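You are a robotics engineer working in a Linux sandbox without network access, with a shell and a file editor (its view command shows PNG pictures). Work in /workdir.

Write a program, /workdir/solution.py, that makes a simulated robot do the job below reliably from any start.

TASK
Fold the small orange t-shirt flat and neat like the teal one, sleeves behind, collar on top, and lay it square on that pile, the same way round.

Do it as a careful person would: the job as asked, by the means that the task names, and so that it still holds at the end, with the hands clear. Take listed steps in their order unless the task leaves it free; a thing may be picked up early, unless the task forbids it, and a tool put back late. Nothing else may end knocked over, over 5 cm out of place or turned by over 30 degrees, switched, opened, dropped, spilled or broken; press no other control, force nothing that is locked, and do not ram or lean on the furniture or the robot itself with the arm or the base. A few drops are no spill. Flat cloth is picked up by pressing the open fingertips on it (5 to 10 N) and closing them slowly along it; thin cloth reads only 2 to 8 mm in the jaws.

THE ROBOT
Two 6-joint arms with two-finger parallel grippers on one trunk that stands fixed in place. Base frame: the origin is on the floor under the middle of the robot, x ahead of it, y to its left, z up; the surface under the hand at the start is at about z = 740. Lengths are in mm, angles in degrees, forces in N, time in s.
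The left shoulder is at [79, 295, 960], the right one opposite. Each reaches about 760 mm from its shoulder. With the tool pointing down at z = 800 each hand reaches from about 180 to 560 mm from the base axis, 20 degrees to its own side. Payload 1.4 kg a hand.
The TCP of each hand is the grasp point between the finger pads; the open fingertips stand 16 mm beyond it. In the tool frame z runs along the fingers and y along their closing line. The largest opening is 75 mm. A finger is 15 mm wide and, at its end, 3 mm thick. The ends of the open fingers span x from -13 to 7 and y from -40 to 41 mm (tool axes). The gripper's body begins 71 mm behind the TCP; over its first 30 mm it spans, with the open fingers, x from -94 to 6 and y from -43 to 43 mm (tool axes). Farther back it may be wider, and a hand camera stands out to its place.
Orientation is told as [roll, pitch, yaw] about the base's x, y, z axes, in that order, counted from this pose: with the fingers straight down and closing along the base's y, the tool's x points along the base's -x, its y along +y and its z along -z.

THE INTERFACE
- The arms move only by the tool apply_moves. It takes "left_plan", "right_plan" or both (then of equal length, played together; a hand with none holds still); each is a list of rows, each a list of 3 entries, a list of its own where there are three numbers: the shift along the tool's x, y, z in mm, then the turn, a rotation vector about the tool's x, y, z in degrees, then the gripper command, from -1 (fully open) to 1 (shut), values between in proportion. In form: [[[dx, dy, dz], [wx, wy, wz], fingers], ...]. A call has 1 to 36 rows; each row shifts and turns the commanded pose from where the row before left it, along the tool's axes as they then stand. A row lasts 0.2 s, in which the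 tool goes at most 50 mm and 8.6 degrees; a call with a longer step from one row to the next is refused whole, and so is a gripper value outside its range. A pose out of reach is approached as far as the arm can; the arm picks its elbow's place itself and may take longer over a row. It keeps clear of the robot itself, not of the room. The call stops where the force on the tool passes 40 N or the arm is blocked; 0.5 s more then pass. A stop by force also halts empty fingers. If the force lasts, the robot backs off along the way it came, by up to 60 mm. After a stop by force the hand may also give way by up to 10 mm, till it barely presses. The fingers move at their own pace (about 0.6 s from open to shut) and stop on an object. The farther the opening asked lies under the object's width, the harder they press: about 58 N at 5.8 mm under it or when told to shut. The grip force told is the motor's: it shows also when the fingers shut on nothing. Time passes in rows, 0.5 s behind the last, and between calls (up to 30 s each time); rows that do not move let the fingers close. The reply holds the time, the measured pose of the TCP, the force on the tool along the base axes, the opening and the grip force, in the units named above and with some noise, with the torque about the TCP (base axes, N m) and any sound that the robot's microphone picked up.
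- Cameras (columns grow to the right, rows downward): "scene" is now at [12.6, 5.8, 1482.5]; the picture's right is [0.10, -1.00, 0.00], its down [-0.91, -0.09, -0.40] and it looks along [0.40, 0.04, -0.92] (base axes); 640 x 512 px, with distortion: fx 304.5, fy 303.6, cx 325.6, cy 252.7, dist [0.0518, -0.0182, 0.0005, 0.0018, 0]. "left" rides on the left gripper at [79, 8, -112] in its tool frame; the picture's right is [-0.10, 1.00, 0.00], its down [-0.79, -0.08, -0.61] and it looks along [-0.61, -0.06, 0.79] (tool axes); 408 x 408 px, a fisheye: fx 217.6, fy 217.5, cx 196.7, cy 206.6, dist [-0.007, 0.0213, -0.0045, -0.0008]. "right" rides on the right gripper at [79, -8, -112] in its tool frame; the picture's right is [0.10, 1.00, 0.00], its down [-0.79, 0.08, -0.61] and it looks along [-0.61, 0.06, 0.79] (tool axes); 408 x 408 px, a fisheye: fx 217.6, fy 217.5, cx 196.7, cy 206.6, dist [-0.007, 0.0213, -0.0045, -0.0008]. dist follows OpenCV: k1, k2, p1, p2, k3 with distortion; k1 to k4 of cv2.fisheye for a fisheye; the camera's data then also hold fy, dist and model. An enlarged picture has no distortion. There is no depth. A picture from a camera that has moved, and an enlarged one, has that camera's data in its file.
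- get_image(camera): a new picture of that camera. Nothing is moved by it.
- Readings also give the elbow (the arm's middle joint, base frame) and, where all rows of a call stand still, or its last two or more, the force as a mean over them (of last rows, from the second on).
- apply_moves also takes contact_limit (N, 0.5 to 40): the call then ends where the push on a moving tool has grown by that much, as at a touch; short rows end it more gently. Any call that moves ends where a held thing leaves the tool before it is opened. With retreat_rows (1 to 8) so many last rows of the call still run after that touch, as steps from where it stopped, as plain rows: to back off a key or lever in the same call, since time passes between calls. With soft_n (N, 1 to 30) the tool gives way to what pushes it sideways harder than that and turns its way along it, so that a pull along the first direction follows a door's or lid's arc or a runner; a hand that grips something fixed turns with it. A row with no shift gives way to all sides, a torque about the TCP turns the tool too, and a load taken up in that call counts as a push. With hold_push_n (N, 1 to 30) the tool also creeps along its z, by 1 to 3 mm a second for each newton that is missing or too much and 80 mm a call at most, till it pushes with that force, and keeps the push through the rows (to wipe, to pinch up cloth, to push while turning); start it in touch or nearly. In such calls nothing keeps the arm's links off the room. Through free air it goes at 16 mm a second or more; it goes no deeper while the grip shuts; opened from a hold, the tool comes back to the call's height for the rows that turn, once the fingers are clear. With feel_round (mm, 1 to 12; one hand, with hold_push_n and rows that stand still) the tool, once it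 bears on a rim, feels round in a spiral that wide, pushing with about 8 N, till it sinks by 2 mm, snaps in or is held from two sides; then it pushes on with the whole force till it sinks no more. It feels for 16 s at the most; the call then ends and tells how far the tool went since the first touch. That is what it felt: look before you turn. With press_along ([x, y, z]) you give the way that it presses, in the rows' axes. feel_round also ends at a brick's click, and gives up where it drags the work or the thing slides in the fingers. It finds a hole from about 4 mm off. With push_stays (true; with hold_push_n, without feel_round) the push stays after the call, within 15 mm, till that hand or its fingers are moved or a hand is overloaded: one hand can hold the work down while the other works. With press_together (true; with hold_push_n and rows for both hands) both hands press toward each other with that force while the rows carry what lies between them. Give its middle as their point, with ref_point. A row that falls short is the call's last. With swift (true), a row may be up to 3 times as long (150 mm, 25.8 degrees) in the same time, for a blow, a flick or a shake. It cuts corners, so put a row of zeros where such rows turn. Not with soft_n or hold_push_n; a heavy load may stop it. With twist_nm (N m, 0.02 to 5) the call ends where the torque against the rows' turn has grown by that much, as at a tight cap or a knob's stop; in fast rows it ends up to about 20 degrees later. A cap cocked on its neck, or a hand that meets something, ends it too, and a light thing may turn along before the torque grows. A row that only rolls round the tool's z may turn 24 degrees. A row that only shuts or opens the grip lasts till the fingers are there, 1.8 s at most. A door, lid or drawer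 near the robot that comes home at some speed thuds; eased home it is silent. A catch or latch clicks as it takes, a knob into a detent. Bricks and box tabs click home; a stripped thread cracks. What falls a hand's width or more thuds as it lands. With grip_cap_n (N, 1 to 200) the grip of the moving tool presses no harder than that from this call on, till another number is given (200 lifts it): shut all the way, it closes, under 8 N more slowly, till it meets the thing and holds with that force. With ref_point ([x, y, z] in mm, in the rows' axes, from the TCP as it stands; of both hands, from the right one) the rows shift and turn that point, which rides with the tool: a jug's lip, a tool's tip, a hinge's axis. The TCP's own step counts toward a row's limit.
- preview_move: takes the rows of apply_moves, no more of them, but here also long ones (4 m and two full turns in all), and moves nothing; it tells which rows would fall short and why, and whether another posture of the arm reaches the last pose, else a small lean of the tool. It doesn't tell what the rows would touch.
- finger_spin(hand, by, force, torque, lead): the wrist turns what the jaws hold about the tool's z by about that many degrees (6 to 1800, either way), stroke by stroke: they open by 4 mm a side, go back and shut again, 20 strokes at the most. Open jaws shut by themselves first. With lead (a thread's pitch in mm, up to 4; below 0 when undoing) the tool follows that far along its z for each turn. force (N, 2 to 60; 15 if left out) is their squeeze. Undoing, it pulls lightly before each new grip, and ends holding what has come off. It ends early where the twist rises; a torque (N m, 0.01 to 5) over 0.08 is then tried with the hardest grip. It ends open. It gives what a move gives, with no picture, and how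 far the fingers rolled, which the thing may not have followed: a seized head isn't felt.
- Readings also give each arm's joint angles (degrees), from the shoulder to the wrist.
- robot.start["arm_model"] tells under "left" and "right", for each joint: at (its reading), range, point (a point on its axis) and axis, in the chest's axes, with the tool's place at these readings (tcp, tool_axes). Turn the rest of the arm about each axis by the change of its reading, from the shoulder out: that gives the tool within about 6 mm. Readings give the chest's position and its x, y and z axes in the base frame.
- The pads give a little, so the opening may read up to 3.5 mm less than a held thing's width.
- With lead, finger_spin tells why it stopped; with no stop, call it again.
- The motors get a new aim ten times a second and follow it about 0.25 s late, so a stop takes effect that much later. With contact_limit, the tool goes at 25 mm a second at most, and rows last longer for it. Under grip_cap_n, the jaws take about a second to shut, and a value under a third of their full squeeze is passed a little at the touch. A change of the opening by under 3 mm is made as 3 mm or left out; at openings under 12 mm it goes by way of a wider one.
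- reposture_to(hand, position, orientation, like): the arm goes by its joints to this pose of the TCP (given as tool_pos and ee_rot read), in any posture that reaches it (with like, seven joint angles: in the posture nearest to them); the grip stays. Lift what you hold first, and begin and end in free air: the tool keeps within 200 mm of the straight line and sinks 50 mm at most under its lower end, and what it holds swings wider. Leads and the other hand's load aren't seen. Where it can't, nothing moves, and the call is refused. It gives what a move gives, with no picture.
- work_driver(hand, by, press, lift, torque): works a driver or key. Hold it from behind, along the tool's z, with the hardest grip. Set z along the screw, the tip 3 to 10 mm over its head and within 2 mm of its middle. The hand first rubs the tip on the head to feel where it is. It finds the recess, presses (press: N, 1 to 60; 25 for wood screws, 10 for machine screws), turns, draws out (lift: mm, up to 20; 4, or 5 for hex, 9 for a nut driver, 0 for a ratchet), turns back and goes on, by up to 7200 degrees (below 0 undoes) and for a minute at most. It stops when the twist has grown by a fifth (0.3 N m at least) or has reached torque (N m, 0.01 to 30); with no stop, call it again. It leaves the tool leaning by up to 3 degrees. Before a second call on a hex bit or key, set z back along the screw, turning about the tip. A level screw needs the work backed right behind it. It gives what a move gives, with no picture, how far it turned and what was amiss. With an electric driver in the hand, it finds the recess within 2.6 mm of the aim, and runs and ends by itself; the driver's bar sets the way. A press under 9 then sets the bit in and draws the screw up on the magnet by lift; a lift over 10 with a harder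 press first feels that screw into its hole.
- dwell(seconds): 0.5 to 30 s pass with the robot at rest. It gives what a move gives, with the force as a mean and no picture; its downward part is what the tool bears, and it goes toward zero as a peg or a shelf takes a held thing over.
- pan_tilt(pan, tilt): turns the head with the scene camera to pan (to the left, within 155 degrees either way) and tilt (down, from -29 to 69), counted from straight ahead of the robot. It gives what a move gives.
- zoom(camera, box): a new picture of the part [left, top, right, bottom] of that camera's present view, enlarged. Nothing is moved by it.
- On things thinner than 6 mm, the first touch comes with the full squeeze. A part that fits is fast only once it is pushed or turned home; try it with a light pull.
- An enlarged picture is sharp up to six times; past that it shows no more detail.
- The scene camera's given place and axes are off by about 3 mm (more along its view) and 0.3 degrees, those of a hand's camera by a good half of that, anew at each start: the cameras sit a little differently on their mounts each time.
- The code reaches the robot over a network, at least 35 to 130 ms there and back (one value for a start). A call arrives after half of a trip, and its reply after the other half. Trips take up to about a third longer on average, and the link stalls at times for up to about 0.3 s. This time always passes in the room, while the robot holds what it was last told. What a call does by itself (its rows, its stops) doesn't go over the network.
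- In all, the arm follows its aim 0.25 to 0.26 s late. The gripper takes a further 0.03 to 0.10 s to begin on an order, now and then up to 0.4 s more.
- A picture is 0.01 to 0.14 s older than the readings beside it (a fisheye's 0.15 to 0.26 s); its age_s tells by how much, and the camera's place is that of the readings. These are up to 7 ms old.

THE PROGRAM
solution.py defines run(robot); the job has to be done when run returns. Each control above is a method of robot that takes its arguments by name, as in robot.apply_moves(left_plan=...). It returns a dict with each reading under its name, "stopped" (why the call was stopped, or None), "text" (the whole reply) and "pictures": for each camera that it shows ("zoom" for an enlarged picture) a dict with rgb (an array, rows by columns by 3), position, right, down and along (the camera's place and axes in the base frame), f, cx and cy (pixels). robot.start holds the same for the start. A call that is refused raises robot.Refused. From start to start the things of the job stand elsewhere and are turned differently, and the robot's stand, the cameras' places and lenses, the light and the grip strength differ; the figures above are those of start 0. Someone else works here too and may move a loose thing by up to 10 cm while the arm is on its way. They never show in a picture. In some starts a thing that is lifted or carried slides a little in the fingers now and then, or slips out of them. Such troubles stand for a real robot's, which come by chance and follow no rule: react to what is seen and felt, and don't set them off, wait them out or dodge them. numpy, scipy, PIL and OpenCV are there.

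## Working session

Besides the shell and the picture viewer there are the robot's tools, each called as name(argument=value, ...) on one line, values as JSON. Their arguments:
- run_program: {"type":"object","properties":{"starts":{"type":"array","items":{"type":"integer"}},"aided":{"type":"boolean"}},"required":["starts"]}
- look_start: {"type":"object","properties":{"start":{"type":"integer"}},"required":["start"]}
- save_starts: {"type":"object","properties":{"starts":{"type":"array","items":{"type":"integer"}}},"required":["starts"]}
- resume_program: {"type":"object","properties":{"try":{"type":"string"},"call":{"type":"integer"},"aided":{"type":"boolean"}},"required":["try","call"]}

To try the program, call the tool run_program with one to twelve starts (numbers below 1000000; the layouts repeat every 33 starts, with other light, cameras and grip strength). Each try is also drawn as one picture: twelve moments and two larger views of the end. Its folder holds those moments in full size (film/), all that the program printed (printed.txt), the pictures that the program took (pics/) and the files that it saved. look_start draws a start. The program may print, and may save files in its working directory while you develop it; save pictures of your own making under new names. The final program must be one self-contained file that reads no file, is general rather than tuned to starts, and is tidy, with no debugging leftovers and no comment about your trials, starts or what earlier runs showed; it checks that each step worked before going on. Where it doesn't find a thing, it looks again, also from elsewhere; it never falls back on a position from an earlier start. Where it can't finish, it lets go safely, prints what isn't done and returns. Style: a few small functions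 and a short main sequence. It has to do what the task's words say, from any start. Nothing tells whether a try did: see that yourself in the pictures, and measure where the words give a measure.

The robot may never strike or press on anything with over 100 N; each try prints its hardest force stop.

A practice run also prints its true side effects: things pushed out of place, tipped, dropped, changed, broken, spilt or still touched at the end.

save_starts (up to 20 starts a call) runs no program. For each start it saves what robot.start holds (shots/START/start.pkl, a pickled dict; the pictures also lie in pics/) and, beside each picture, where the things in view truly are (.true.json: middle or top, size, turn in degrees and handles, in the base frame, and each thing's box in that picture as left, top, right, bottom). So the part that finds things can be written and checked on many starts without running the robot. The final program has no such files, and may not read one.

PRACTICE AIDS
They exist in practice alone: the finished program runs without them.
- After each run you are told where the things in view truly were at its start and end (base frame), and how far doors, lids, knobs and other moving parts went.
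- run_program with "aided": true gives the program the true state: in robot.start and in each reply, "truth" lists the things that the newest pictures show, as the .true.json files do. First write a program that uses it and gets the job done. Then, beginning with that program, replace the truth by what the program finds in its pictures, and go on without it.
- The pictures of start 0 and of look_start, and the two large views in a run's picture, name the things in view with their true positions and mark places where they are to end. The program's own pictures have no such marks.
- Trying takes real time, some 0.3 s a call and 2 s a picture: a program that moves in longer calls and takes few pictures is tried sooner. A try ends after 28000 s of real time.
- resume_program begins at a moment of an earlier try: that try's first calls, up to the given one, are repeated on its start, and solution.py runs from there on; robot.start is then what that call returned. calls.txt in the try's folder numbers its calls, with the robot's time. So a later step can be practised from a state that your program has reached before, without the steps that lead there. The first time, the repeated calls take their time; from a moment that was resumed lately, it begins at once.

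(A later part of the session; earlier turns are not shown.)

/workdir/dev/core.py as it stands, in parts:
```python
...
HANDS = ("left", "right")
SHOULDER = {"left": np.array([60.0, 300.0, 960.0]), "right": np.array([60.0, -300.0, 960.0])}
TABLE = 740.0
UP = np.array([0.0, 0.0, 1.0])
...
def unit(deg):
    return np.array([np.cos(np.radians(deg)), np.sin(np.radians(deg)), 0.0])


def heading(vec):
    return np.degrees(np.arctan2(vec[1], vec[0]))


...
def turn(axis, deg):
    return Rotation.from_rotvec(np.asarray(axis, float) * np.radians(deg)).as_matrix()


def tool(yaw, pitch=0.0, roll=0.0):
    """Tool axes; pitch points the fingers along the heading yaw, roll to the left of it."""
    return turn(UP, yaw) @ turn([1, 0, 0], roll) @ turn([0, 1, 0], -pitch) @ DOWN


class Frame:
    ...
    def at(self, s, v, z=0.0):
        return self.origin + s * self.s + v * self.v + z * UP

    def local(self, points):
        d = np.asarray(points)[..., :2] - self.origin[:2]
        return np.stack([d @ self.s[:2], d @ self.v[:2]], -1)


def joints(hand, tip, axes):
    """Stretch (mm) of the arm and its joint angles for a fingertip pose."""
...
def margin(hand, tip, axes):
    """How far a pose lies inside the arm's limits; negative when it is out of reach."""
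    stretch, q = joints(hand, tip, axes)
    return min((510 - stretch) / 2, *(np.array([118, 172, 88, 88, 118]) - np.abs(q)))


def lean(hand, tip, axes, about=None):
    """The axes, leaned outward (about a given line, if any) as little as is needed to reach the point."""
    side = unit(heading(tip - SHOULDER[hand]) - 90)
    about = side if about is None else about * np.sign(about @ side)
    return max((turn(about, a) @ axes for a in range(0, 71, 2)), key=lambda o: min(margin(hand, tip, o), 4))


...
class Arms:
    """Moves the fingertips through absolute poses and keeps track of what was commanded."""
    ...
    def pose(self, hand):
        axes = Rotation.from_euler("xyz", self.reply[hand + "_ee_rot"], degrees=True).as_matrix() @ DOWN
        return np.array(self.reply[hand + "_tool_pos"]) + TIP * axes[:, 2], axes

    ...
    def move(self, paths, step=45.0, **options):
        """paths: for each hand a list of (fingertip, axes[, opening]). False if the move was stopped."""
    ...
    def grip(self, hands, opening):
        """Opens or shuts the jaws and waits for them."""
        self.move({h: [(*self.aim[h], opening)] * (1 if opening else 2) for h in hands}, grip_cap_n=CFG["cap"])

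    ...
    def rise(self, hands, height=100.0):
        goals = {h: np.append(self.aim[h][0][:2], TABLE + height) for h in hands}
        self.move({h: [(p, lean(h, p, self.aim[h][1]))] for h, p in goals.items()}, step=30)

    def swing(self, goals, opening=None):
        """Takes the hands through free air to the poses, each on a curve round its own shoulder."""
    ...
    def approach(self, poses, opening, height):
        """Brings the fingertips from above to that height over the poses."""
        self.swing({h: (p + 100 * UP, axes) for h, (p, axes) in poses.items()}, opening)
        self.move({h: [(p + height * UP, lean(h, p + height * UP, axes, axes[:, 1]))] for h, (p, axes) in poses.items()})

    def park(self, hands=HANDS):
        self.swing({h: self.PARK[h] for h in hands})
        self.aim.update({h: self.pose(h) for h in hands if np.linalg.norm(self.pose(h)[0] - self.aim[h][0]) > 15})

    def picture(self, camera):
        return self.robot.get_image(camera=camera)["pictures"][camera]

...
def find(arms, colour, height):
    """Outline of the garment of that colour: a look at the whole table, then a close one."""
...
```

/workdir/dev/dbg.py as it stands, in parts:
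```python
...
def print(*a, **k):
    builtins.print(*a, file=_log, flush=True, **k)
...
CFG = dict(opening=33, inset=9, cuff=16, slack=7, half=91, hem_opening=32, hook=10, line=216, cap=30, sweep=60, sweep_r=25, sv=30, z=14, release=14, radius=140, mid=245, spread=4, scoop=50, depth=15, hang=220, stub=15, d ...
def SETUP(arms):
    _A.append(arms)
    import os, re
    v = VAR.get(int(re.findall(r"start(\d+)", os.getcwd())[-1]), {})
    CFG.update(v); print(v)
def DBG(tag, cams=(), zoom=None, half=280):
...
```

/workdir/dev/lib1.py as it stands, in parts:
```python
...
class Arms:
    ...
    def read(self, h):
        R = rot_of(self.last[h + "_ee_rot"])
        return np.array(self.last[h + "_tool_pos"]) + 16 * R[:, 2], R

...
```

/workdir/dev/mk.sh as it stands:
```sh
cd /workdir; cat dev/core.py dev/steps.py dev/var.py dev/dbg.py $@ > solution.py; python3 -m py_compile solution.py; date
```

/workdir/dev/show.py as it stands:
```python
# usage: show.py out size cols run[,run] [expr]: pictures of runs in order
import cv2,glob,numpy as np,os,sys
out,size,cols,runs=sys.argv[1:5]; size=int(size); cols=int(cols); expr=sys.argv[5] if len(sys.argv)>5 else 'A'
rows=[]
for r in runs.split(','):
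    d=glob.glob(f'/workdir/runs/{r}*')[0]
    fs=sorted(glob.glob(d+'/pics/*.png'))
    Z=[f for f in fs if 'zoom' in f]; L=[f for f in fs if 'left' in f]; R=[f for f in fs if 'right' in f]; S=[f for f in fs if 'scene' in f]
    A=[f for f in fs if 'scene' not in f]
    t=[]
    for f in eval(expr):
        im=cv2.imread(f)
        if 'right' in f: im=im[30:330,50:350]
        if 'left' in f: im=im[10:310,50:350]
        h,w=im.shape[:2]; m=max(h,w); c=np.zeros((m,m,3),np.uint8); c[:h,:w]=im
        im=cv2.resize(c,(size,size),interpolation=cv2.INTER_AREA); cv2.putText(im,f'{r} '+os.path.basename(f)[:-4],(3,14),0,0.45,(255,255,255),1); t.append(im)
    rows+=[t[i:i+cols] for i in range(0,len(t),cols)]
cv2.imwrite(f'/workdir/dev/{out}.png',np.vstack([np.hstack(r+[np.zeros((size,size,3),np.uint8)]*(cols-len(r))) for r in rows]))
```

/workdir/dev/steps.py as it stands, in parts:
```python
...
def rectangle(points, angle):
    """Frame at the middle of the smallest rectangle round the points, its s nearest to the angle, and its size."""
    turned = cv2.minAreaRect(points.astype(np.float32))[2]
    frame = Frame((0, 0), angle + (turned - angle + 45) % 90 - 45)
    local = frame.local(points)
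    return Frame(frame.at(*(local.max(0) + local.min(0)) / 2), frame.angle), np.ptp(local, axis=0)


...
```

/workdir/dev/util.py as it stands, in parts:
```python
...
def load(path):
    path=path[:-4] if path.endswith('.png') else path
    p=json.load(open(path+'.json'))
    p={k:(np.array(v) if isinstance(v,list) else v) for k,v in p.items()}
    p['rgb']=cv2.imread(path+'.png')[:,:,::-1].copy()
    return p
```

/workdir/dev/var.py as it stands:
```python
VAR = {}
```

View /workdir/dev/a.png

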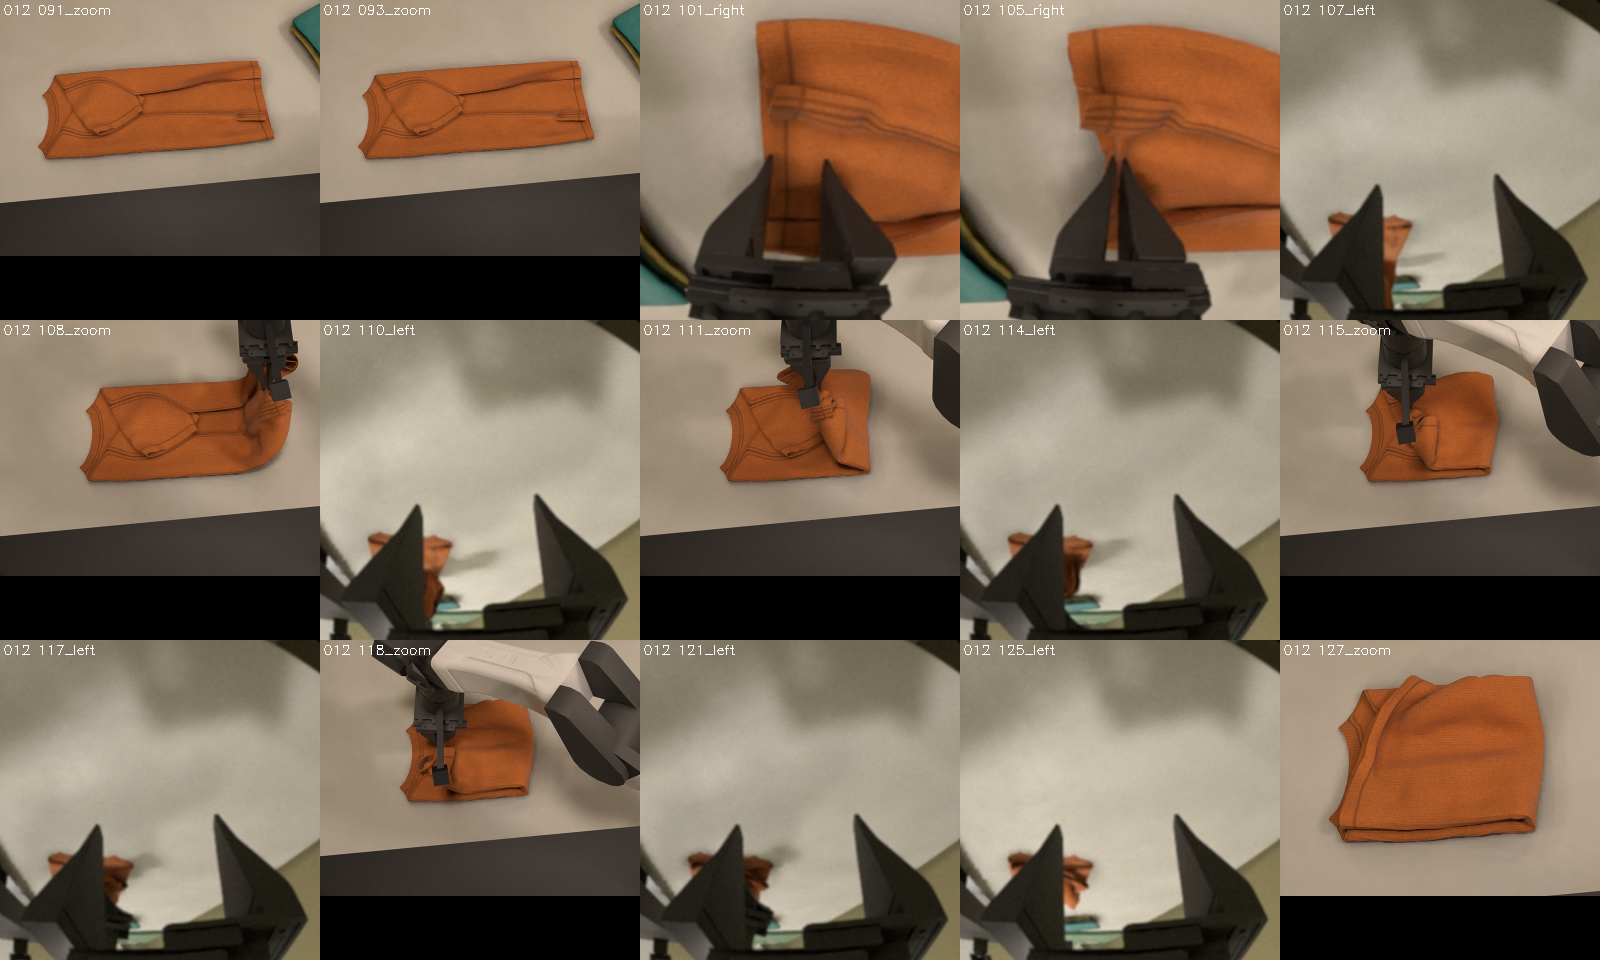

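View /workdir/dev/b.png

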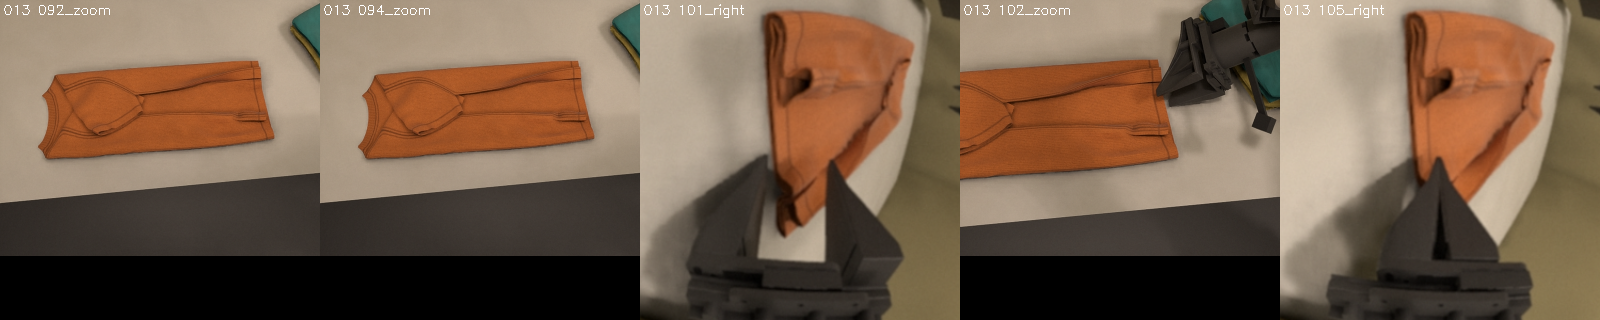

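View /workdir/runs/012_start0/film.png

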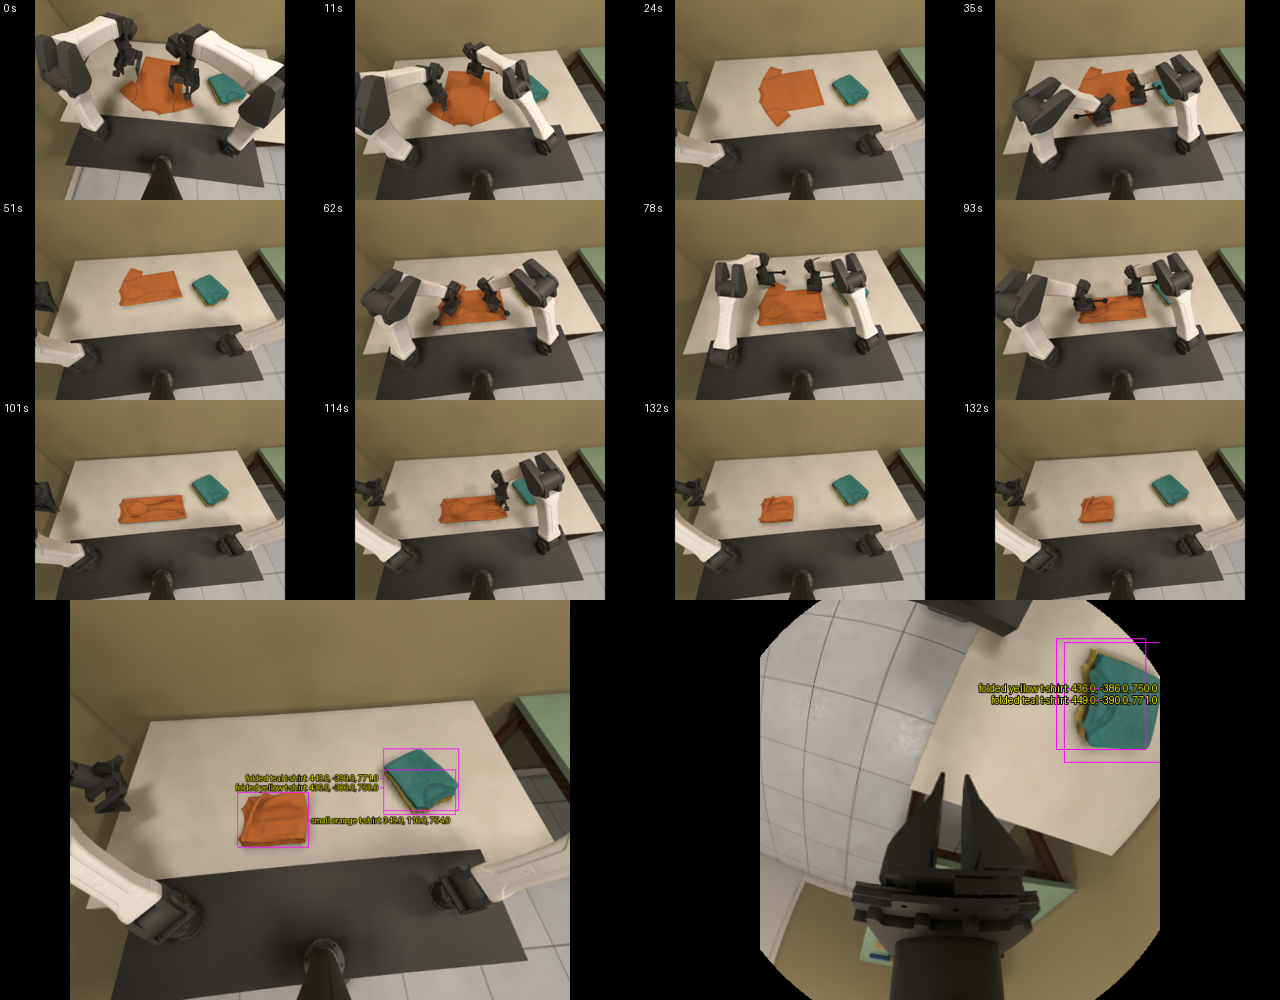

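```bash
cd /workdir; tail -5 runs/012_start0/calls.txt; cat runs/012_start0/printed.txt | tail -5; ls runs/012_start0/film
```

```text
102 125.9 s apply_moves
103 131.9 s apply_moves
104 132.0 s get_image
105 132.1 s get_image
106 132.2 s zoom
00_0s.png
01_11s.png
02_24s.png
03_35s.png
04_51s.png
05_62s.png
06_78s.png
07_93s.png
08_101s.png
09_114s.png
10_132s.png
11_132s.png
```

```bash
cd /workdir/dev; cat > exp.py <<'E'

import os
RUN = int(re.findall(r"(\d+)_start", os.getcwd())[-1])

def scoop2(arms, hand, spot, towards, depth, hold=None, tilt=50, opening=55):
    d = unit(towards)
    options = [(tool(towards - 90, 0, tilt), 1), (tool(towards + 90, 0, -tilt), -1)]
    axes, k = max(options, key=lambda o: margin(hand, spot, o[0]))
    lower = lambda a, z: spot + a * d + z * UP + k * (opening / 2 + 3) * axes[:, 1] + 3 * axes[:, 0]
    other = HANDS[hand == "left"]
    if hold is not None:
        o = tool(heading(hold - SHOULDER[other]), 10)
        arms.approach({other: (hold, o)}, 0, 40)
        arms.move({other: [(hold + 2 * UP, lean(other, hold, o))]}, step=8)
    arms.approach({hand: (lower(-22, 0), axes)}, opening, 15)
    arms.move({hand: [(lower(-22, -12), axes)]}, step=8)
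    floor = arms.pose(hand)[0][2] - lower(0, 0)[2]
    DBG("down %.0f" % floor)
    arms.move({hand: [(lower(-22, floor + 1), axes), (lower(depth, floor + 2), axes)]}, step=8)
    DBG("under", cams=[hand])
    arms.grip([hand], 0)
    DBG("shut", cams=[hand])
    if hold is not None:
        arms.rise([other]); arms.park([other])
    return axes, k

def look(arms, hand, target):
    eye = np.array([330.0, 420.0, 900.0]) if hand == "left" else np.array([330.0, -420.0, 900.0])
    axes = tool(heading(target - eye) + (8 if hand == "left" else -8), 62)
    arms.swing({hand: (eye, axes)}, 75)

def run(robot):
    arms = Arms(robot)
    SETUP(arms)
    half = CFG["half"]
    pile, size = rectangle(find(arms, "teal", 36), 0)
    box, dims = rectangle(find(arms, "orange", 14), 90)
    print("pile", pile.origin.round(), round(pile.angle, 1), size.round(), "box", box.origin.round(), box.angle, dims.round())
    H = "right"
    mode = ["fold", "corner"][RUN % 2]
    if mode == "fold":
        towards = box.angle
        spot = box.at(-dims[0] / 2, 0)
        axes, k = scoop2(arms, H, spot, towards, 25, box.at(30, 0))
        reach = 200
    else:
        towards = box.angle - 39
        spot = box.at(-dims[0] / 2, dims[1] / 2) + 8 * unit(towards)
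        axes, k = scoop2(arms, H, spot, towards, 30, box.at(40, -20), tilt=42)
        reach = 250
    tip = arms.aim[H][0]
    look(arms, "left", np.array([340, 0, 0]))
    up = tip + unit(towards) * 60 + UP * (reach + 50)
    tips = [tip + (up - tip) * t for t in (0.25, 0.5, 0.75, 1)]
    for p in tips:
        arms.move({H: [(p, lean(H, p, axes))]}, step=20)
        DBG("lift", cams=["left"], zoom=p, half=230)
    over = np.array([330.0, -40, up[2]])
    o = turn(UP, -towards) @ axes
    arms.move({H: [(over, lean(H, over, o))]}, step=20)
    DBG("turned", cams=["left"], zoom=over, half=230)
    last = over + [reach + 20, 0, 0]; last[2] = TABLE + 25
    for t in (0.25, 0.5, 0.75, 1):
        p = over + (last - over) * t
        o = tool(-90 * k, 0, k * 50 * (1 - t))
        arms.move({H: [(p, lean(H, p, o))]}, step=20)
        DBG("lay", cams=["left"], zoom=np.array([430, -40, 0]), half=230)
    arms.grip([H], 30)
    p = arms.aim[H][0] + [40, 0, 0]
    arms.move({H: [(p, lean(H, p, arms.aim[H][1]))]}, step=15)
    arms.rise([H]); arms.park([H])
    arms.picture("left")
    box, dims = rectangle(find(arms, "orange", 14), 0)
    print("box", box.origin.round(), box.angle, dims.round())
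E
bash mk.sh dev/exp.py; python3 -c "
from core import *
e=np.array([330.0, 420.0, 900.0]);o=tool(-80,62)
print(margin('left',e,o), joints('left',e,o))"
```

```text
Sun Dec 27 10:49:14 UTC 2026
-29.564208248388127 (np.float64(407.77082959578496), array([  36.99308126,   89.4902642 ,  101.69307417,  -45.24916106,
       -147.56420825]))
```

resume_program(try="012_start0", call=106)

```text
start 0: the program ran to its end; ended at 179 s after 51 calls; force stops 0; side effects: none; picture: runs/014_start0/film.png
truly, at the start (base frame, mm): small orange t-shirt middle [445.0, 68.0, 742.0], its own corners (two of the hem, then the upper outer ends) [[697.0, 201.0, 742.0], [652.0, -129.0, 742.0], [297.0, -167.0, 743.0], [366.0, 333.0, 743.0]], the middle of its top edge [244.0, 95.0, 742.0], 100% lying open; folded teal t-shirt middle [449.0, -390.0, 771.0], turned 114.0 degrees; folded yellow t-shirt middle [436.0, -386.0, 750.0], turned 112.0 degrees
truly, at the end (base frame, mm): small orange t-shirt middle [344.0, -17.0, 769.0], its own corners (two of the hem, then the upper outer ends) [[397.0, -52.0, 741.0], [433.0, 20.0, 742.0], [350.0, -68.0, 761.0], [373.0, 30.0, 759.0]], the middle of its top edge [422.0, -3.0, 751.0], 21% lying open; folded teal t-shirt middle [449.0, -390.0, 771.0], turned 114.0 degrees; folded yellow t-shirt middle [436.0, -386.0, 750.0], turned 112.0 degrees
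```

resume_program(try="012_start0", call=106)

```text
start 0: the program ran to its end; ended at 183 s after 51 calls; force stops 0; side effects: none; picture: runs/015_start0/film.png
truly, at the start (base frame, mm): small orange t-shirt middle [445.0, 68.0, 742.0], its own corners (two of the hem, then the upper outer ends) [[697.0, 201.0, 742.0], [652.0, -129.0, 742.0], [297.0, -167.0, 743.0], [366.0, 333.0, 743.0]], the middle of its top edge [244.0, 95.0, 742.0], 100% lying open; folded teal t-shirt middle [449.0, -390.0, 771.0], turned 114.0 degrees; folded yellow t-shirt middle [436.0, -386.0, 750.0], turned 112.0 degrees
truly, at the end (base frame, mm): small orange t-shirt middle [349.0, 116.0, 754.0], its own corners (two of the hem, then the upper outer ends) [[424.0, 159.0, 754.0], [321.0, 226.0, 744.0], [399.0, 131.0, 754.0], [298.0, 146.0, 751.0]], the middle of its top edge [344.0, 232.0, 742.0], 27% lying open; folded teal t-shirt middle [449.0, -390.0, 771.0], turned 114.0 degrees; folded yellow t-shirt middle [436.0, -386.0, 750.0], turned 112.0 degrees
```

```bash
cd /workdir; cat runs/01[4-5]*/log.txt | cut -c1-200; cd dev;  python3 show.py a 270 7 014 "A[3:]"; python3 show.py b 270 7 015 "A[3:]"
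```

```text
{}
pile [ 444. -382.  740.] 25.0 [218. 190.] box [348. 133. 740.] 88.8982925415039 [226. 196.]
down 4 t=145/223 | l [351 159 749] e[ 2 -4  7] F[-1  0  3] w0.0 | r [342  15 767] e[-1 -3 16] F[-2 -6 10] w54.2
under t=147/239 | l [351 159 748] e[ 2 -4  6] F[0 1 2] w0.0 | r [346  56 770] e[ 2 -9  0] F[ 0 -4  4] w54.5
shut t=151/264 | l [351 159 748] e[ 2 -4  6] F[ 0 -1  3] w0.0 | r [345  61 768] e[ 1 -4 -2] F[0 0 1] w3.8
  !! margin left [330. 420. 900.] 409.0 [  37.   89.  102.  -45. -148.]
  stopped: None ['left hand out of reach, approached as far as the arm can: row 14 (row 14: joint 4, 6 at its end (1 is at the shoulder); short by 7.0 mm and 8.0 degrees)']
lift t=160/325 | l [317 424 913] e[0 0 0] F[-1 -2  0] w75.0 | r [340  72 819] e[ -4  -8 -13] F[ 0  0 -2] w3.8
lift t=161/339 | l [317 424 913] e[0 0 0] F[ 0 -2  0] w75.0 | r [340  88 879] e[ -5  -6 -15] F[ 1  1 -2] w3.8
lift t=163/353 | l [317 424 914] e[0 0 0] F[ 0  0 -1] w75.0 | r [341 105 940] e[ -4  -5 -17] F[ 0  0 -1] w3.8
lift t=164/365 | l [317 424 914] e[0 0 0] F[ 0 -1  0] w75.0 | r [ 343  121 1006] e[ -3  -3 -13] F[-1 -2 -2] w3.8
  !! margin right [ 330.  -40. 1019.] 121.0 [   8.  167.  -88.  -50. -120.]
  stopped: None ['right hand out of reach, approached as far as the arm can: row 12 (row 12: joint 4, 6 at its end (1 is at the shoulder); short by 5.0 mm and 4.0 degrees)']
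turned t=168/389 | l [317 424 914] e[0 0 0] F[ 0 -1  0] w75.0 | r [ 330  -33 1012] e[0 0 0] F[1 0 0] w3.8
  !! margin right [385. -40. 956.] 141.0 [  22.  162.  -89.  -31. -123.]
  stopped: None ['right hand out of reach, approached as far as the arm can: row 1 (row 1: joint 4, 6 at its end (1 is at the shoulder); short by 11.0 mm and 2.0 degrees)']
lay t=168/398 | l [317 424 914] e[0 0 0] F[0 0 0] w75.0 | r [ 334  -34 1005] e[0 0 0] F[-1  0  2] w3.8
  !! margin right [440. -40. 892.] 186.0 [  37.  152.  -88.  -15. -122.]
  stopped: None ['right hand out of reach, approached as far as the arm can: row 1 (row 1: joint 4, 6 at its end (1 is at the shoulder); short by 11.0 mm and 1.0 degrees)']
lay t=169/407 | l [317 424 914] e[0 0 0] F[-1 -1  0] w75.0 | r [ 340  -35 1000] e[0 0 0] F[-1 -2  0] w3.8
  !! margin right [495. -40. 829.] 388.0 [  34.   96.   28.   -6. -118.]
  stopped: None ['right hand out of reach, approached as far as the arm can: row 1 (row 1: joint 6 at its end (1 is at the shoulder); short by 9.0 mm and 4.0 degrees)']
lay t=170/416 | l [317 424 914] e[0 0 0] F[ 0 -1  0] w75.0 | r [347 -36 990] e[0 0 0] F[ 0  0 -1] w3.8
  stopped: None ['right hand out of reach, approached as far as the arm can: row 1 (row 1: joint 6 at its end (1 is at the shoulder); short by 9.0 mm and 4.0 degrees)']
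lay t=171/425 | l [317 424 914] e[0 0 0] F[0 0 0] w75.0 | r [353 -36 983] e[0 0 0] F[ 0  1 -2] w3.8
  !! margin right [393. -36. 840.] 197.0 [  67.  149. -123.  -30. -116.]
  stopped: None ['right hand out of reach, approached as far as the arm can: row 1 (row 1: joint 4, 6 at its end (1 is at the shoulder); short by 16.0 mm and 0.0 degrees)']
box [360. -28. 740.] 14.184294700622559 [203. 195.]
{}
pile [ 444. -382.  740.] 25.0 [218. 190.] box [348. 133. 740.] 88.8982925415039 [226. 196.]
  stopped: None ["right hand out of reach, approached as far as the arm can: row 1 (row 1: the arm would meet the robot's body; short by 36.0 mm and 0.0 degrees)"]
  stopped: None ["right hand out of reach, approached as far as the arm can: row 1 (row 1: the arm would meet the robot's body; short by 7.0 mm and 0.0 degrees)"]
down 94 t=146/66 | l [371 169 748] e[ 2 -4  6] F[-1  0  1] w0.0 | r [257  24 855] e[0 0 0] F[0 0 2] w54.5
under t=148/79 | l [371 169 748] e[ 2 -4  6] F[0 0 2] w0.0 | r [288  66 854] e[-2  0 -3] F[ 0 -1  1] w54.5
shut t=151/98 | l [371 169 748] e[ 2 -3  6] F[0 0 2] w0.0 | r [287  66 854] e[-2  0 -3] F[-1 -1  0] w0.0
  !! margin left [330. 420. 900.] 409.0 [  37.   89.  102.  -45. -148.]
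  stopped: None ['left hand out of reach, approached as far as the arm can: row 14 (row 14: joint 4, 6 at its end (1 is at the shoulder); short by 7.0 mm and 8.0 degrees)']
lift t=160/118 | l [317 423 913] e[0 0 0] F[ 0 -2  0] w75.0 | r [297  77 919] e[ -3  -1 -13] F[-1  1 -1] w0.0
lift t=161/121 | l [317 423 913] e[0 0 0] F[ 0 -1  0] w75.0 | r [307  90 994] e[ -3   0 -13] F[ 0  0 -2] w0.0
lift t=163/125 | l [317 423 913] e[0 0 0] F[-1 -1  0] w75.0 | r [ 315  101 1077] e[-4  1 -5] F[ 0 -3 -2] w0.0
lift t=164/129 | l [317 423 913] e[0 0 0] F[-1 -1  0] w75.0 | r [ 326  114 1152] e[-3  2 -4] F[-2 -3 -3] w0.0
turned t=167/133 | l [317 424 913] e[0 0 0] F[-1 -2  0] w75.0 | r [ 330  -32 1147] e[  0   8 -10] F[0 2 0] w0.0
lay t=169/137 | l [317 424 913] e[0 0 0] F[-1 -2  0] w75.0 | r [ 395  -37 1060] e[-2  3  1] F[0 0 2] w0.0
lay t=170/140 | l [317 424 913] e[0 0 0] F[-1 -1  0] w75.0 | r [464 -38 958] e[-1  2 -2] F[-2 -1  0] w0.0
lay t=172/145 | l [317 424 914] e[0 0 0] F[-1 -1  1] w75.0 | r [532 -37 862] e[-1  3 -1] F[-4 -3 -2] w0.0
lay t=174/149 | l [317 424 914] e[0 0 0] F[-1 -2  0] w75.0 | r [598 -38 764] e[-2  2 -1] F[-5 -3  0] w0.0
box [348. 133. 740.] -1.1017074584960938 [195. 226.]
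```

View /workdir/dev/a.png

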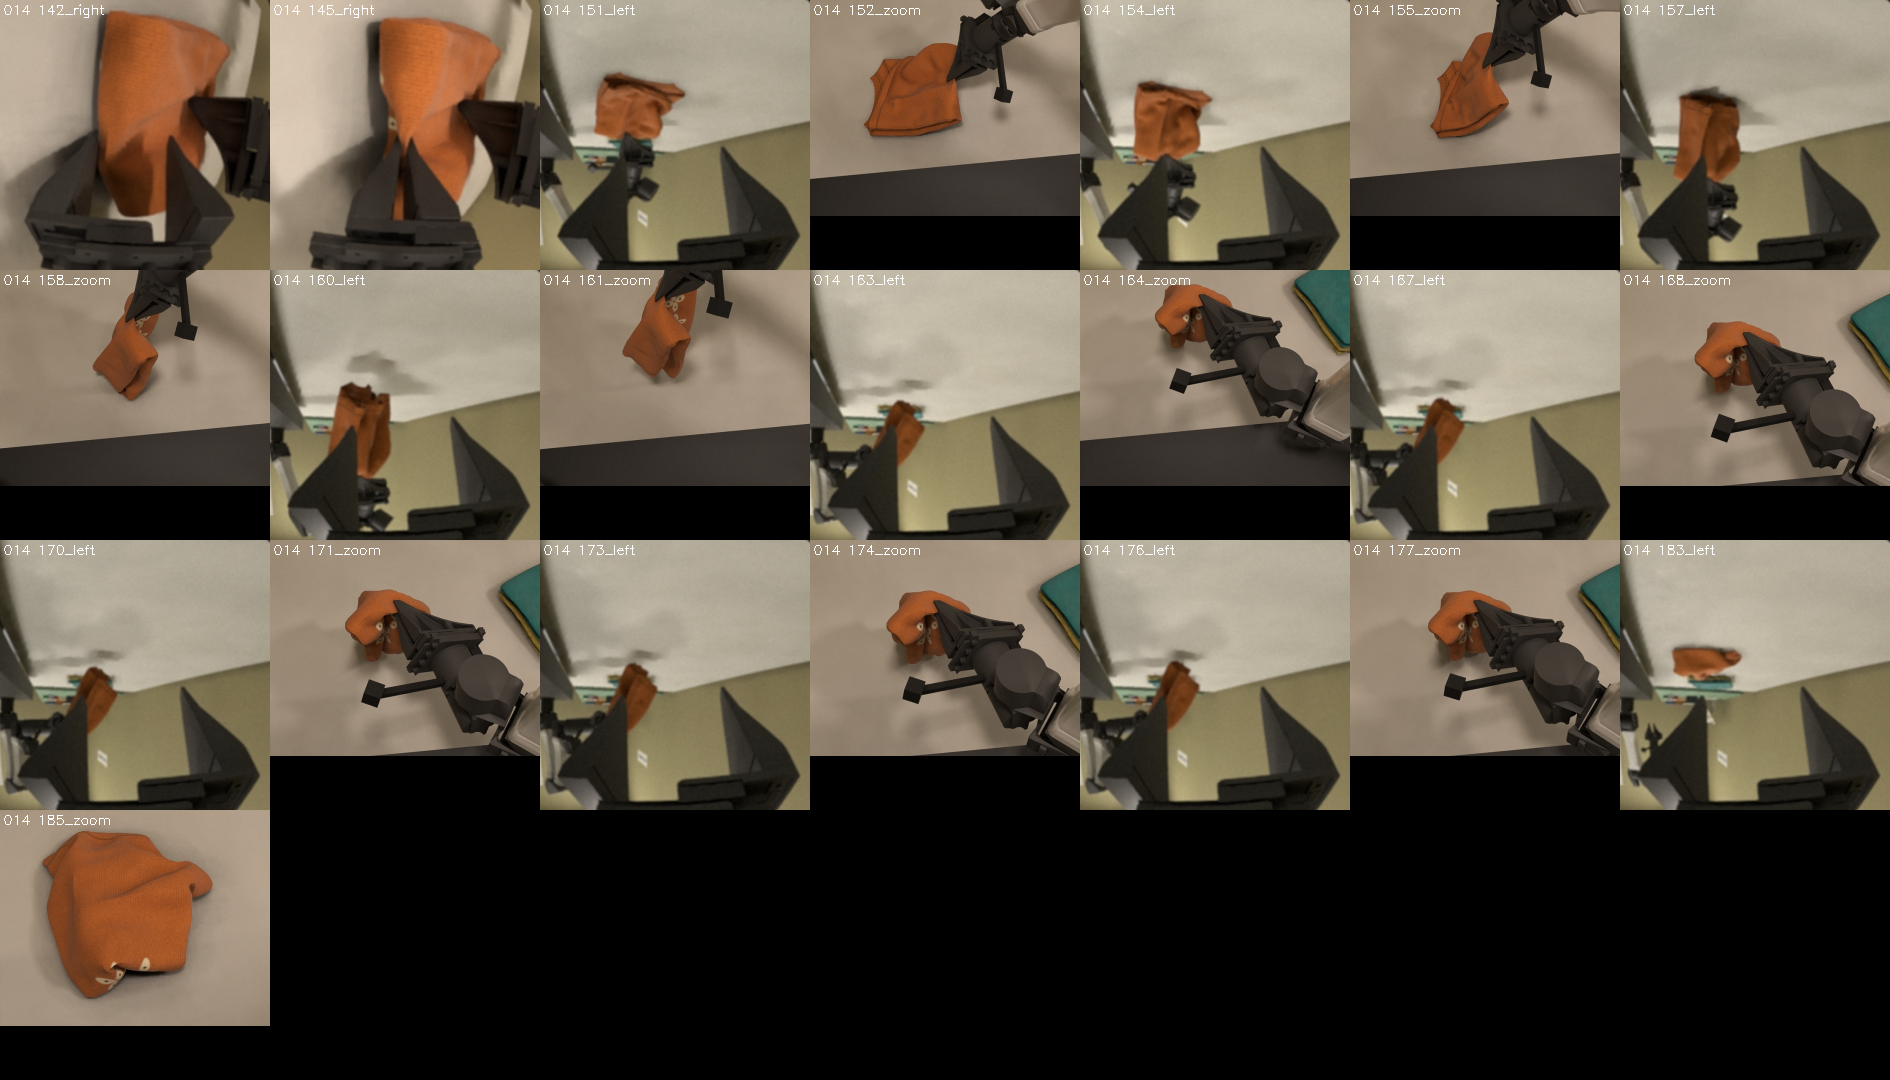

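View /workdir/dev/b.png

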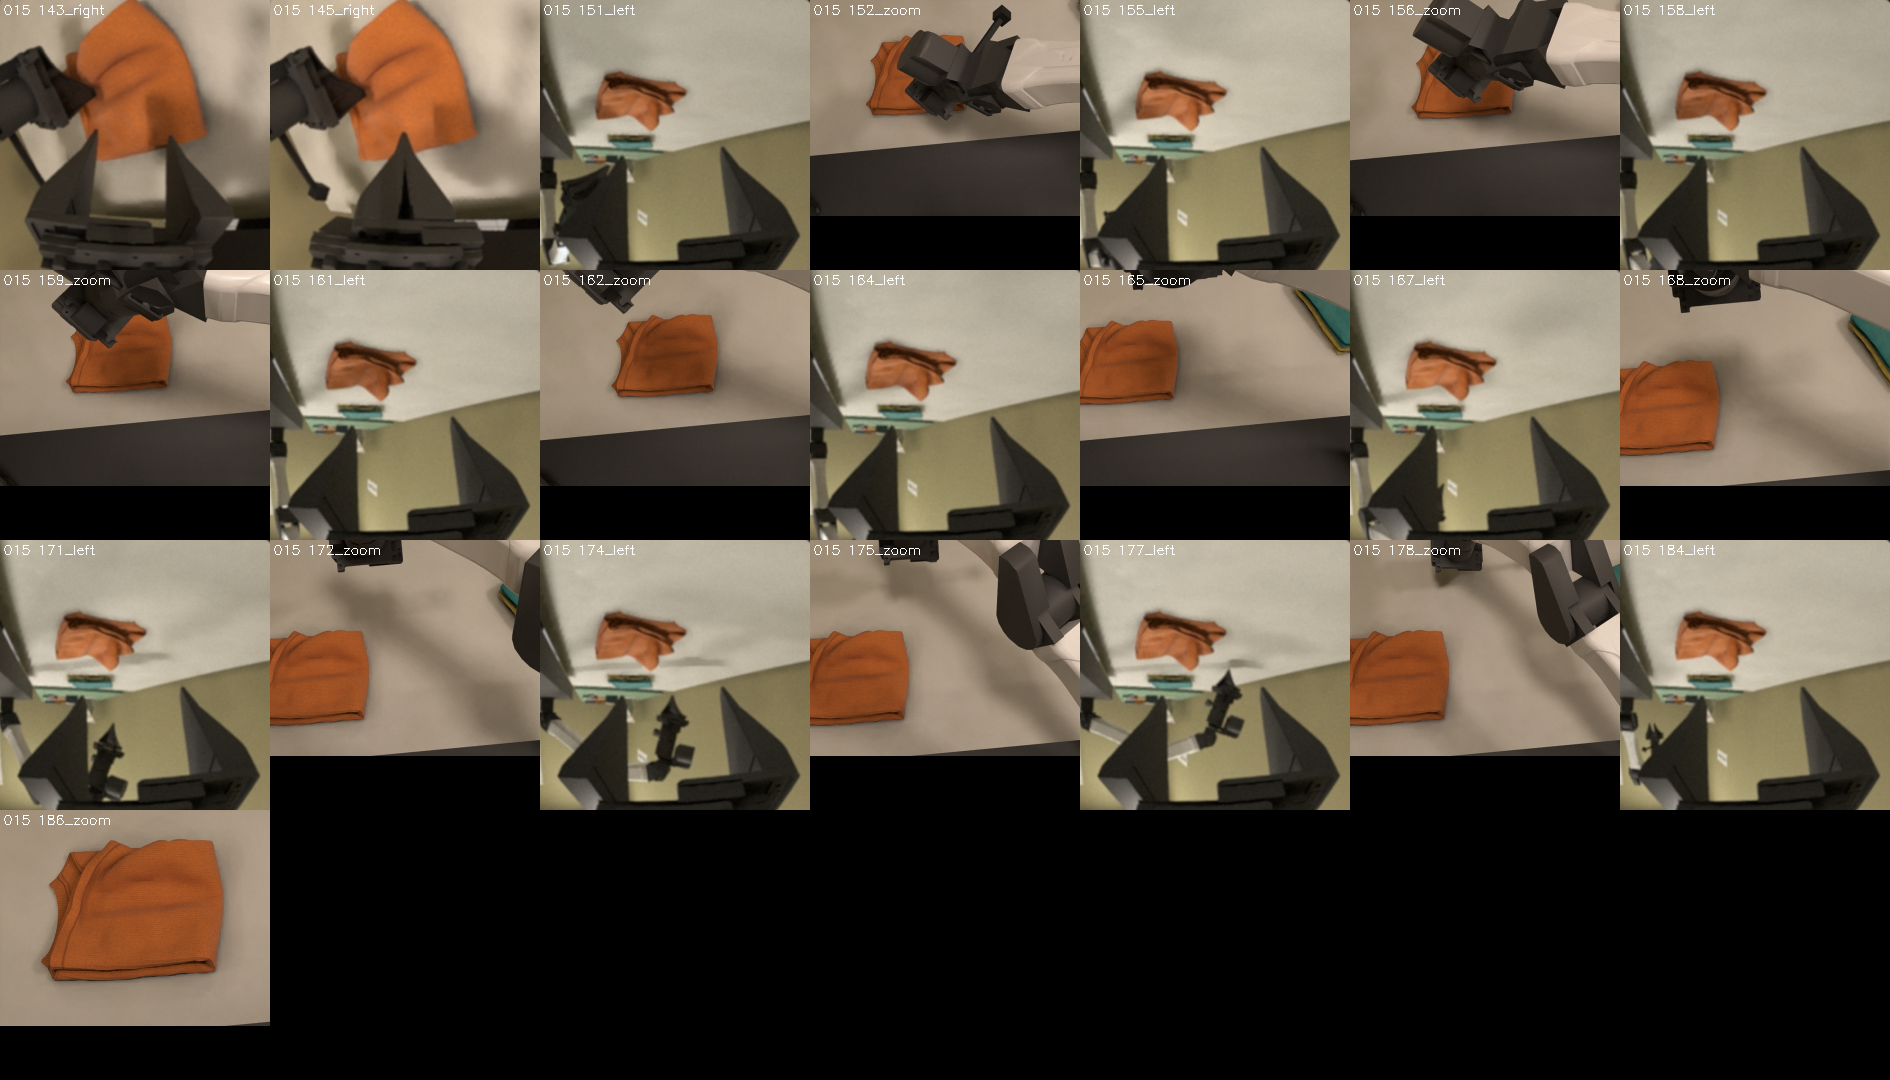

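```bash
cd /workdir/dev; python3 - <<'E'
import pickle
from core import *
s=pickle.load(open('../shots/0/start.pkl','rb'))
for j in s['arm_model']['right']['joints'] if isinstance(s['arm_model']['right'],dict) and 'joints' in s['arm_model']['right'] else [s['arm_model']['right']]: print(j)
for z in (900,960,1000,1020,1050):
    print(z,end=': ')
    for r in (120,160,200,240,300,400,500,600,680):
        tip=SHOULDER['right']*[1,1,0]+[r,0,z]
        ok=[p for p in range(-40,100,2) if margin('right',tip,tool(-90,0,p))>2]
        print(r,(min(ok),max(ok)) if ok else None,end=' ')
    print()
E
```

```text
{'at': [44.51, 17.78, 0.0, 80.96, 80.93, 90.08, 44.36], 'range': [[-148.0, 173.0], [-88.0, 118.0], [0.0, 0.0], [2.0, 175.0], [-88.0, 88.0], [2.0, 178.0], [-118.0, 118.0]], 'point': [[60.0, -300.0, -40.9], [74.2, -286.0, 0.0], [74.2, -286.0, 0.0], [131.7, -229.4, 251.4], [310.9, -53.3, 273.4], [339.4, -25.3, 199.7], [311.4, -52.9, 164.1]], 'axis': [[0.0, 0.0, 1.0], [-0.701, 0.7132, 0.0], [0.0, 0.0, 0.0], [-0.701, 0.7132, 0.0], [-0.701, 0.7132, 0.0], [-0.7131, -0.701, -0.0057], [0.0051, 0.003, -1.0]], 'slides': [False, False, False, False, False, False, False], 'tcp': [268.1, -52.6, 32.9], 'tool_axes': [[-1.0, -0.0026, -0.0051], [-0.0026, 1.0, 0.003], [0.0051, 0.003, -1.0]]}
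900: 120 (-38, 98) 160 (-34, 98) 200 (-30, 50) 240 (-26, 50) 300 (-20, 56) 400 (-10, 78) 500 (4, 84) 600 (26, 96) 680 (44, 98) 
960: 120 (-4, 98) 160 (-10, 98) 200 (-12, 70) 240 (-12, 66) 300 (-10, 68) 400 (-2, 86) 500 (10, 92) 600 (30, 98) 680 (48, 98) 
1000: 120 (18, 30) 160 (4, 58) 200 (0, 80) 240 (-2, 74) 300 (0, 76) 400 (6, 92) 500 (16, 96) 600 (36, 98) 680 (52, 98) 
1020: 120 None 160 (12, 56) 200 (6, 84) 240 (4, 80) 300 (4, 80) 400 (8, 96) 500 (18, 98) 600 (38, 98) 680 (54, 98) 
1050: 120 None 160 (22, 54) 200 (14, 88) 240 (12, 86) 300 (10, 86) 400 (14, 98) 500 (24, 98) 600 (42, 98) 680 (58, 98) 
```

```bash
cd /workdir/dev; python3 - <<'E'
s=open('exp.py').read()
i=s.index('def look')
s=s[:i]+'''def reachable(hand, tip, axes, about):
    for a, b in sorted(((a, b) for a in range(-60, 71, 3) for b in range(-40, 41, 5)), key=lambda t: abs(t[0]) + 2 * abs(t[1])):
        o = turn(UP, b) @ turn(about, a) @ axes
        if margin(hand, tip, o) > 4:
            return o
    return axes

def run(robot):
    arms = Arms(robot)
    SETUP(arms)
    pile, size = rectangle(find(arms, "teal", 36), 0)
    box, dims = rectangle(find(arms, "orange", 14), 90)
    print("pile", pile.origin.round(), round(pile.angle, 1), size.round(), "box", box.origin.round(), box.angle, dims.round())
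    H = "right"
    V = [dict(depth=25, tilt=50, drag=50), dict(depth=25, tilt=5, drag=50)][RUN % 2]
    axes, k = scoop2(arms, H, box.at(-dims[0] / 2, 0), box.angle, V["depth"], box.at(30, 0))
    tip = arms.aim[H][0]
    up = tip + box.s * 60; up[2] = 1030
    hang = tool(box.angle - 90, 0, V["tilt"])
    arms.move({H: [(tip + (up - tip) * .4, axes), (up, reachable(H, up, hang, box.v))]}, step=20)
    first = pile.at(-size[0] / 2 - V["drag"], 0, 290)
    arms.swing({H: (first, reachable(H, first, tool(pile.angle - 90, 0, V["tilt"]), pile.v))})
    arms.swing({"left": (np.array([480.0, 0, 880]), tool(-88, 50))}, 75)
    DBG("above", cams=["left", "right"], zoom=pile.origin, half=230)
    L = 205
    last = pile.at(size[0] / 2 - 20, 0, 42 + 25)
    for t in np.linspace(0, 1, 7)[1:]:
        a = t * np.pi / 2
        p = first + (last - first) * np.array([1, 1, 0]) * (0.5 * t + 0.5 * np.sin(a)) + UP * (last - first)[2] * (0.5 * t + 0.5 * (1 - np.cos(a)))
        arms.move({H: [(p, reachable(H, p, tool(pile.angle - 90, 0, V["tilt"] * (1 - t) - 10 * t), pile.v))]}, step=20)
        DBG("lay", cams=["left"], zoom=pile.origin, half=200)
    arms.grip([H], 30)
    DBG("open", cams=["left"], zoom=pile.origin, half=200)
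    p = arms.aim[H][0] + pile.s * 45
    arms.move({H: [(p, reachable(H, p, arms.aim[H][1], pile.v))]}, step=15)
    arms.rise([H], 140); arms.park([H])
    arms.picture("left")
    arms.park(["left"])
    box, dims = rectangle(find(arms, "orange", 56), pile.angle)
    print("final", pile.local(box.origin).round(), round(box.angle - pile.angle, 1), dims.round())
'''
open('exp.py','w').write(s)
E
sed -i "s/if 'left' in f: im=im\[10:310,50:350\]/if 'left' in f: im=im[20:280,70:330][::-1,::-1]/" show.py
bash mk.sh dev/exp.py
```

```text
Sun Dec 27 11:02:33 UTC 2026
```

resume_program(try="012_start0", call=106)

```text
start 0: the program ran to its end; ended at 185 s after 50 calls; force stops 1, the hardest at 40 N; side effects: none; picture: runs/016_start0/film.png
truly, at the start (base frame, mm): small orange t-shirt middle [445.0, 68.0, 742.0], its own corners (two of the hem, then the upper outer ends) [[697.0, 201.0, 742.0], [652.0, -129.0, 742.0], [297.0, -167.0, 743.0], [366.0, 333.0, 743.0]], the middle of its top edge [244.0, 95.0, 742.0], 100% lying open; folded teal t-shirt middle [449.0, -390.0, 771.0], turned 114.0 degrees; folded yellow t-shirt middle [436.0, -386.0, 750.0], turned 112.0 degrees
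truly, at the end (base frame, mm): small orange t-shirt middle [349.0, 116.0, 754.0], its own corners (two of the hem, then the upper outer ends) [[424.0, 159.0, 754.0], [321.0, 226.0, 744.0], [399.0, 131.0, 754.0], [298.0, 146.0, 751.0]], the middle of its top edge [344.0, 232.0, 742.0], 27% lying open; folded teal t-shirt middle [449.0, -390.0, 771.0], turned 114.0 degrees; folded yellow t-shirt middle [436.0, -386.0, 750.0], turned 112.0 degrees
```

resume_program(try="012_start0", call=106)

```text
start 0: the program ran to its end; ended at 184 s after 50 calls; force stops 1, the hardest at 40 N; side effects: none; picture: runs/017_start0/film.png
truly, at the start (base frame, mm): small orange t-shirt middle [445.0, 68.0, 742.0], its own corners (two of the hem, then the upper outer ends) [[697.0, 201.0, 742.0], [652.0, -129.0, 742.0], [297.0, -167.0, 743.0], [366.0, 333.0, 743.0]], the middle of its top edge [244.0, 95.0, 742.0], 100% lying open; folded teal t-shirt middle [449.0, -390.0, 771.0], turned 114.0 degrees; folded yellow t-shirt middle [436.0, -386.0, 750.0], turned 112.0 degrees
truly, at the end (base frame, mm): small orange t-shirt middle [349.0, 116.0, 754.0], its own corners (two of the hem, then the upper outer ends) [[424.0, 159.0, 754.0], [321.0, 226.0, 744.0], [399.0, 131.0, 754.0], [298.0, 146.0, 751.0]], the middle of its top edge [344.0, 232.0, 742.0], 27% lying open; folded teal t-shirt middle [449.0, -390.0, 771.0], turned 114.0 degrees; folded yellow t-shirt middle [436.0, -386.0, 750.0], turned 112.0 degrees
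```

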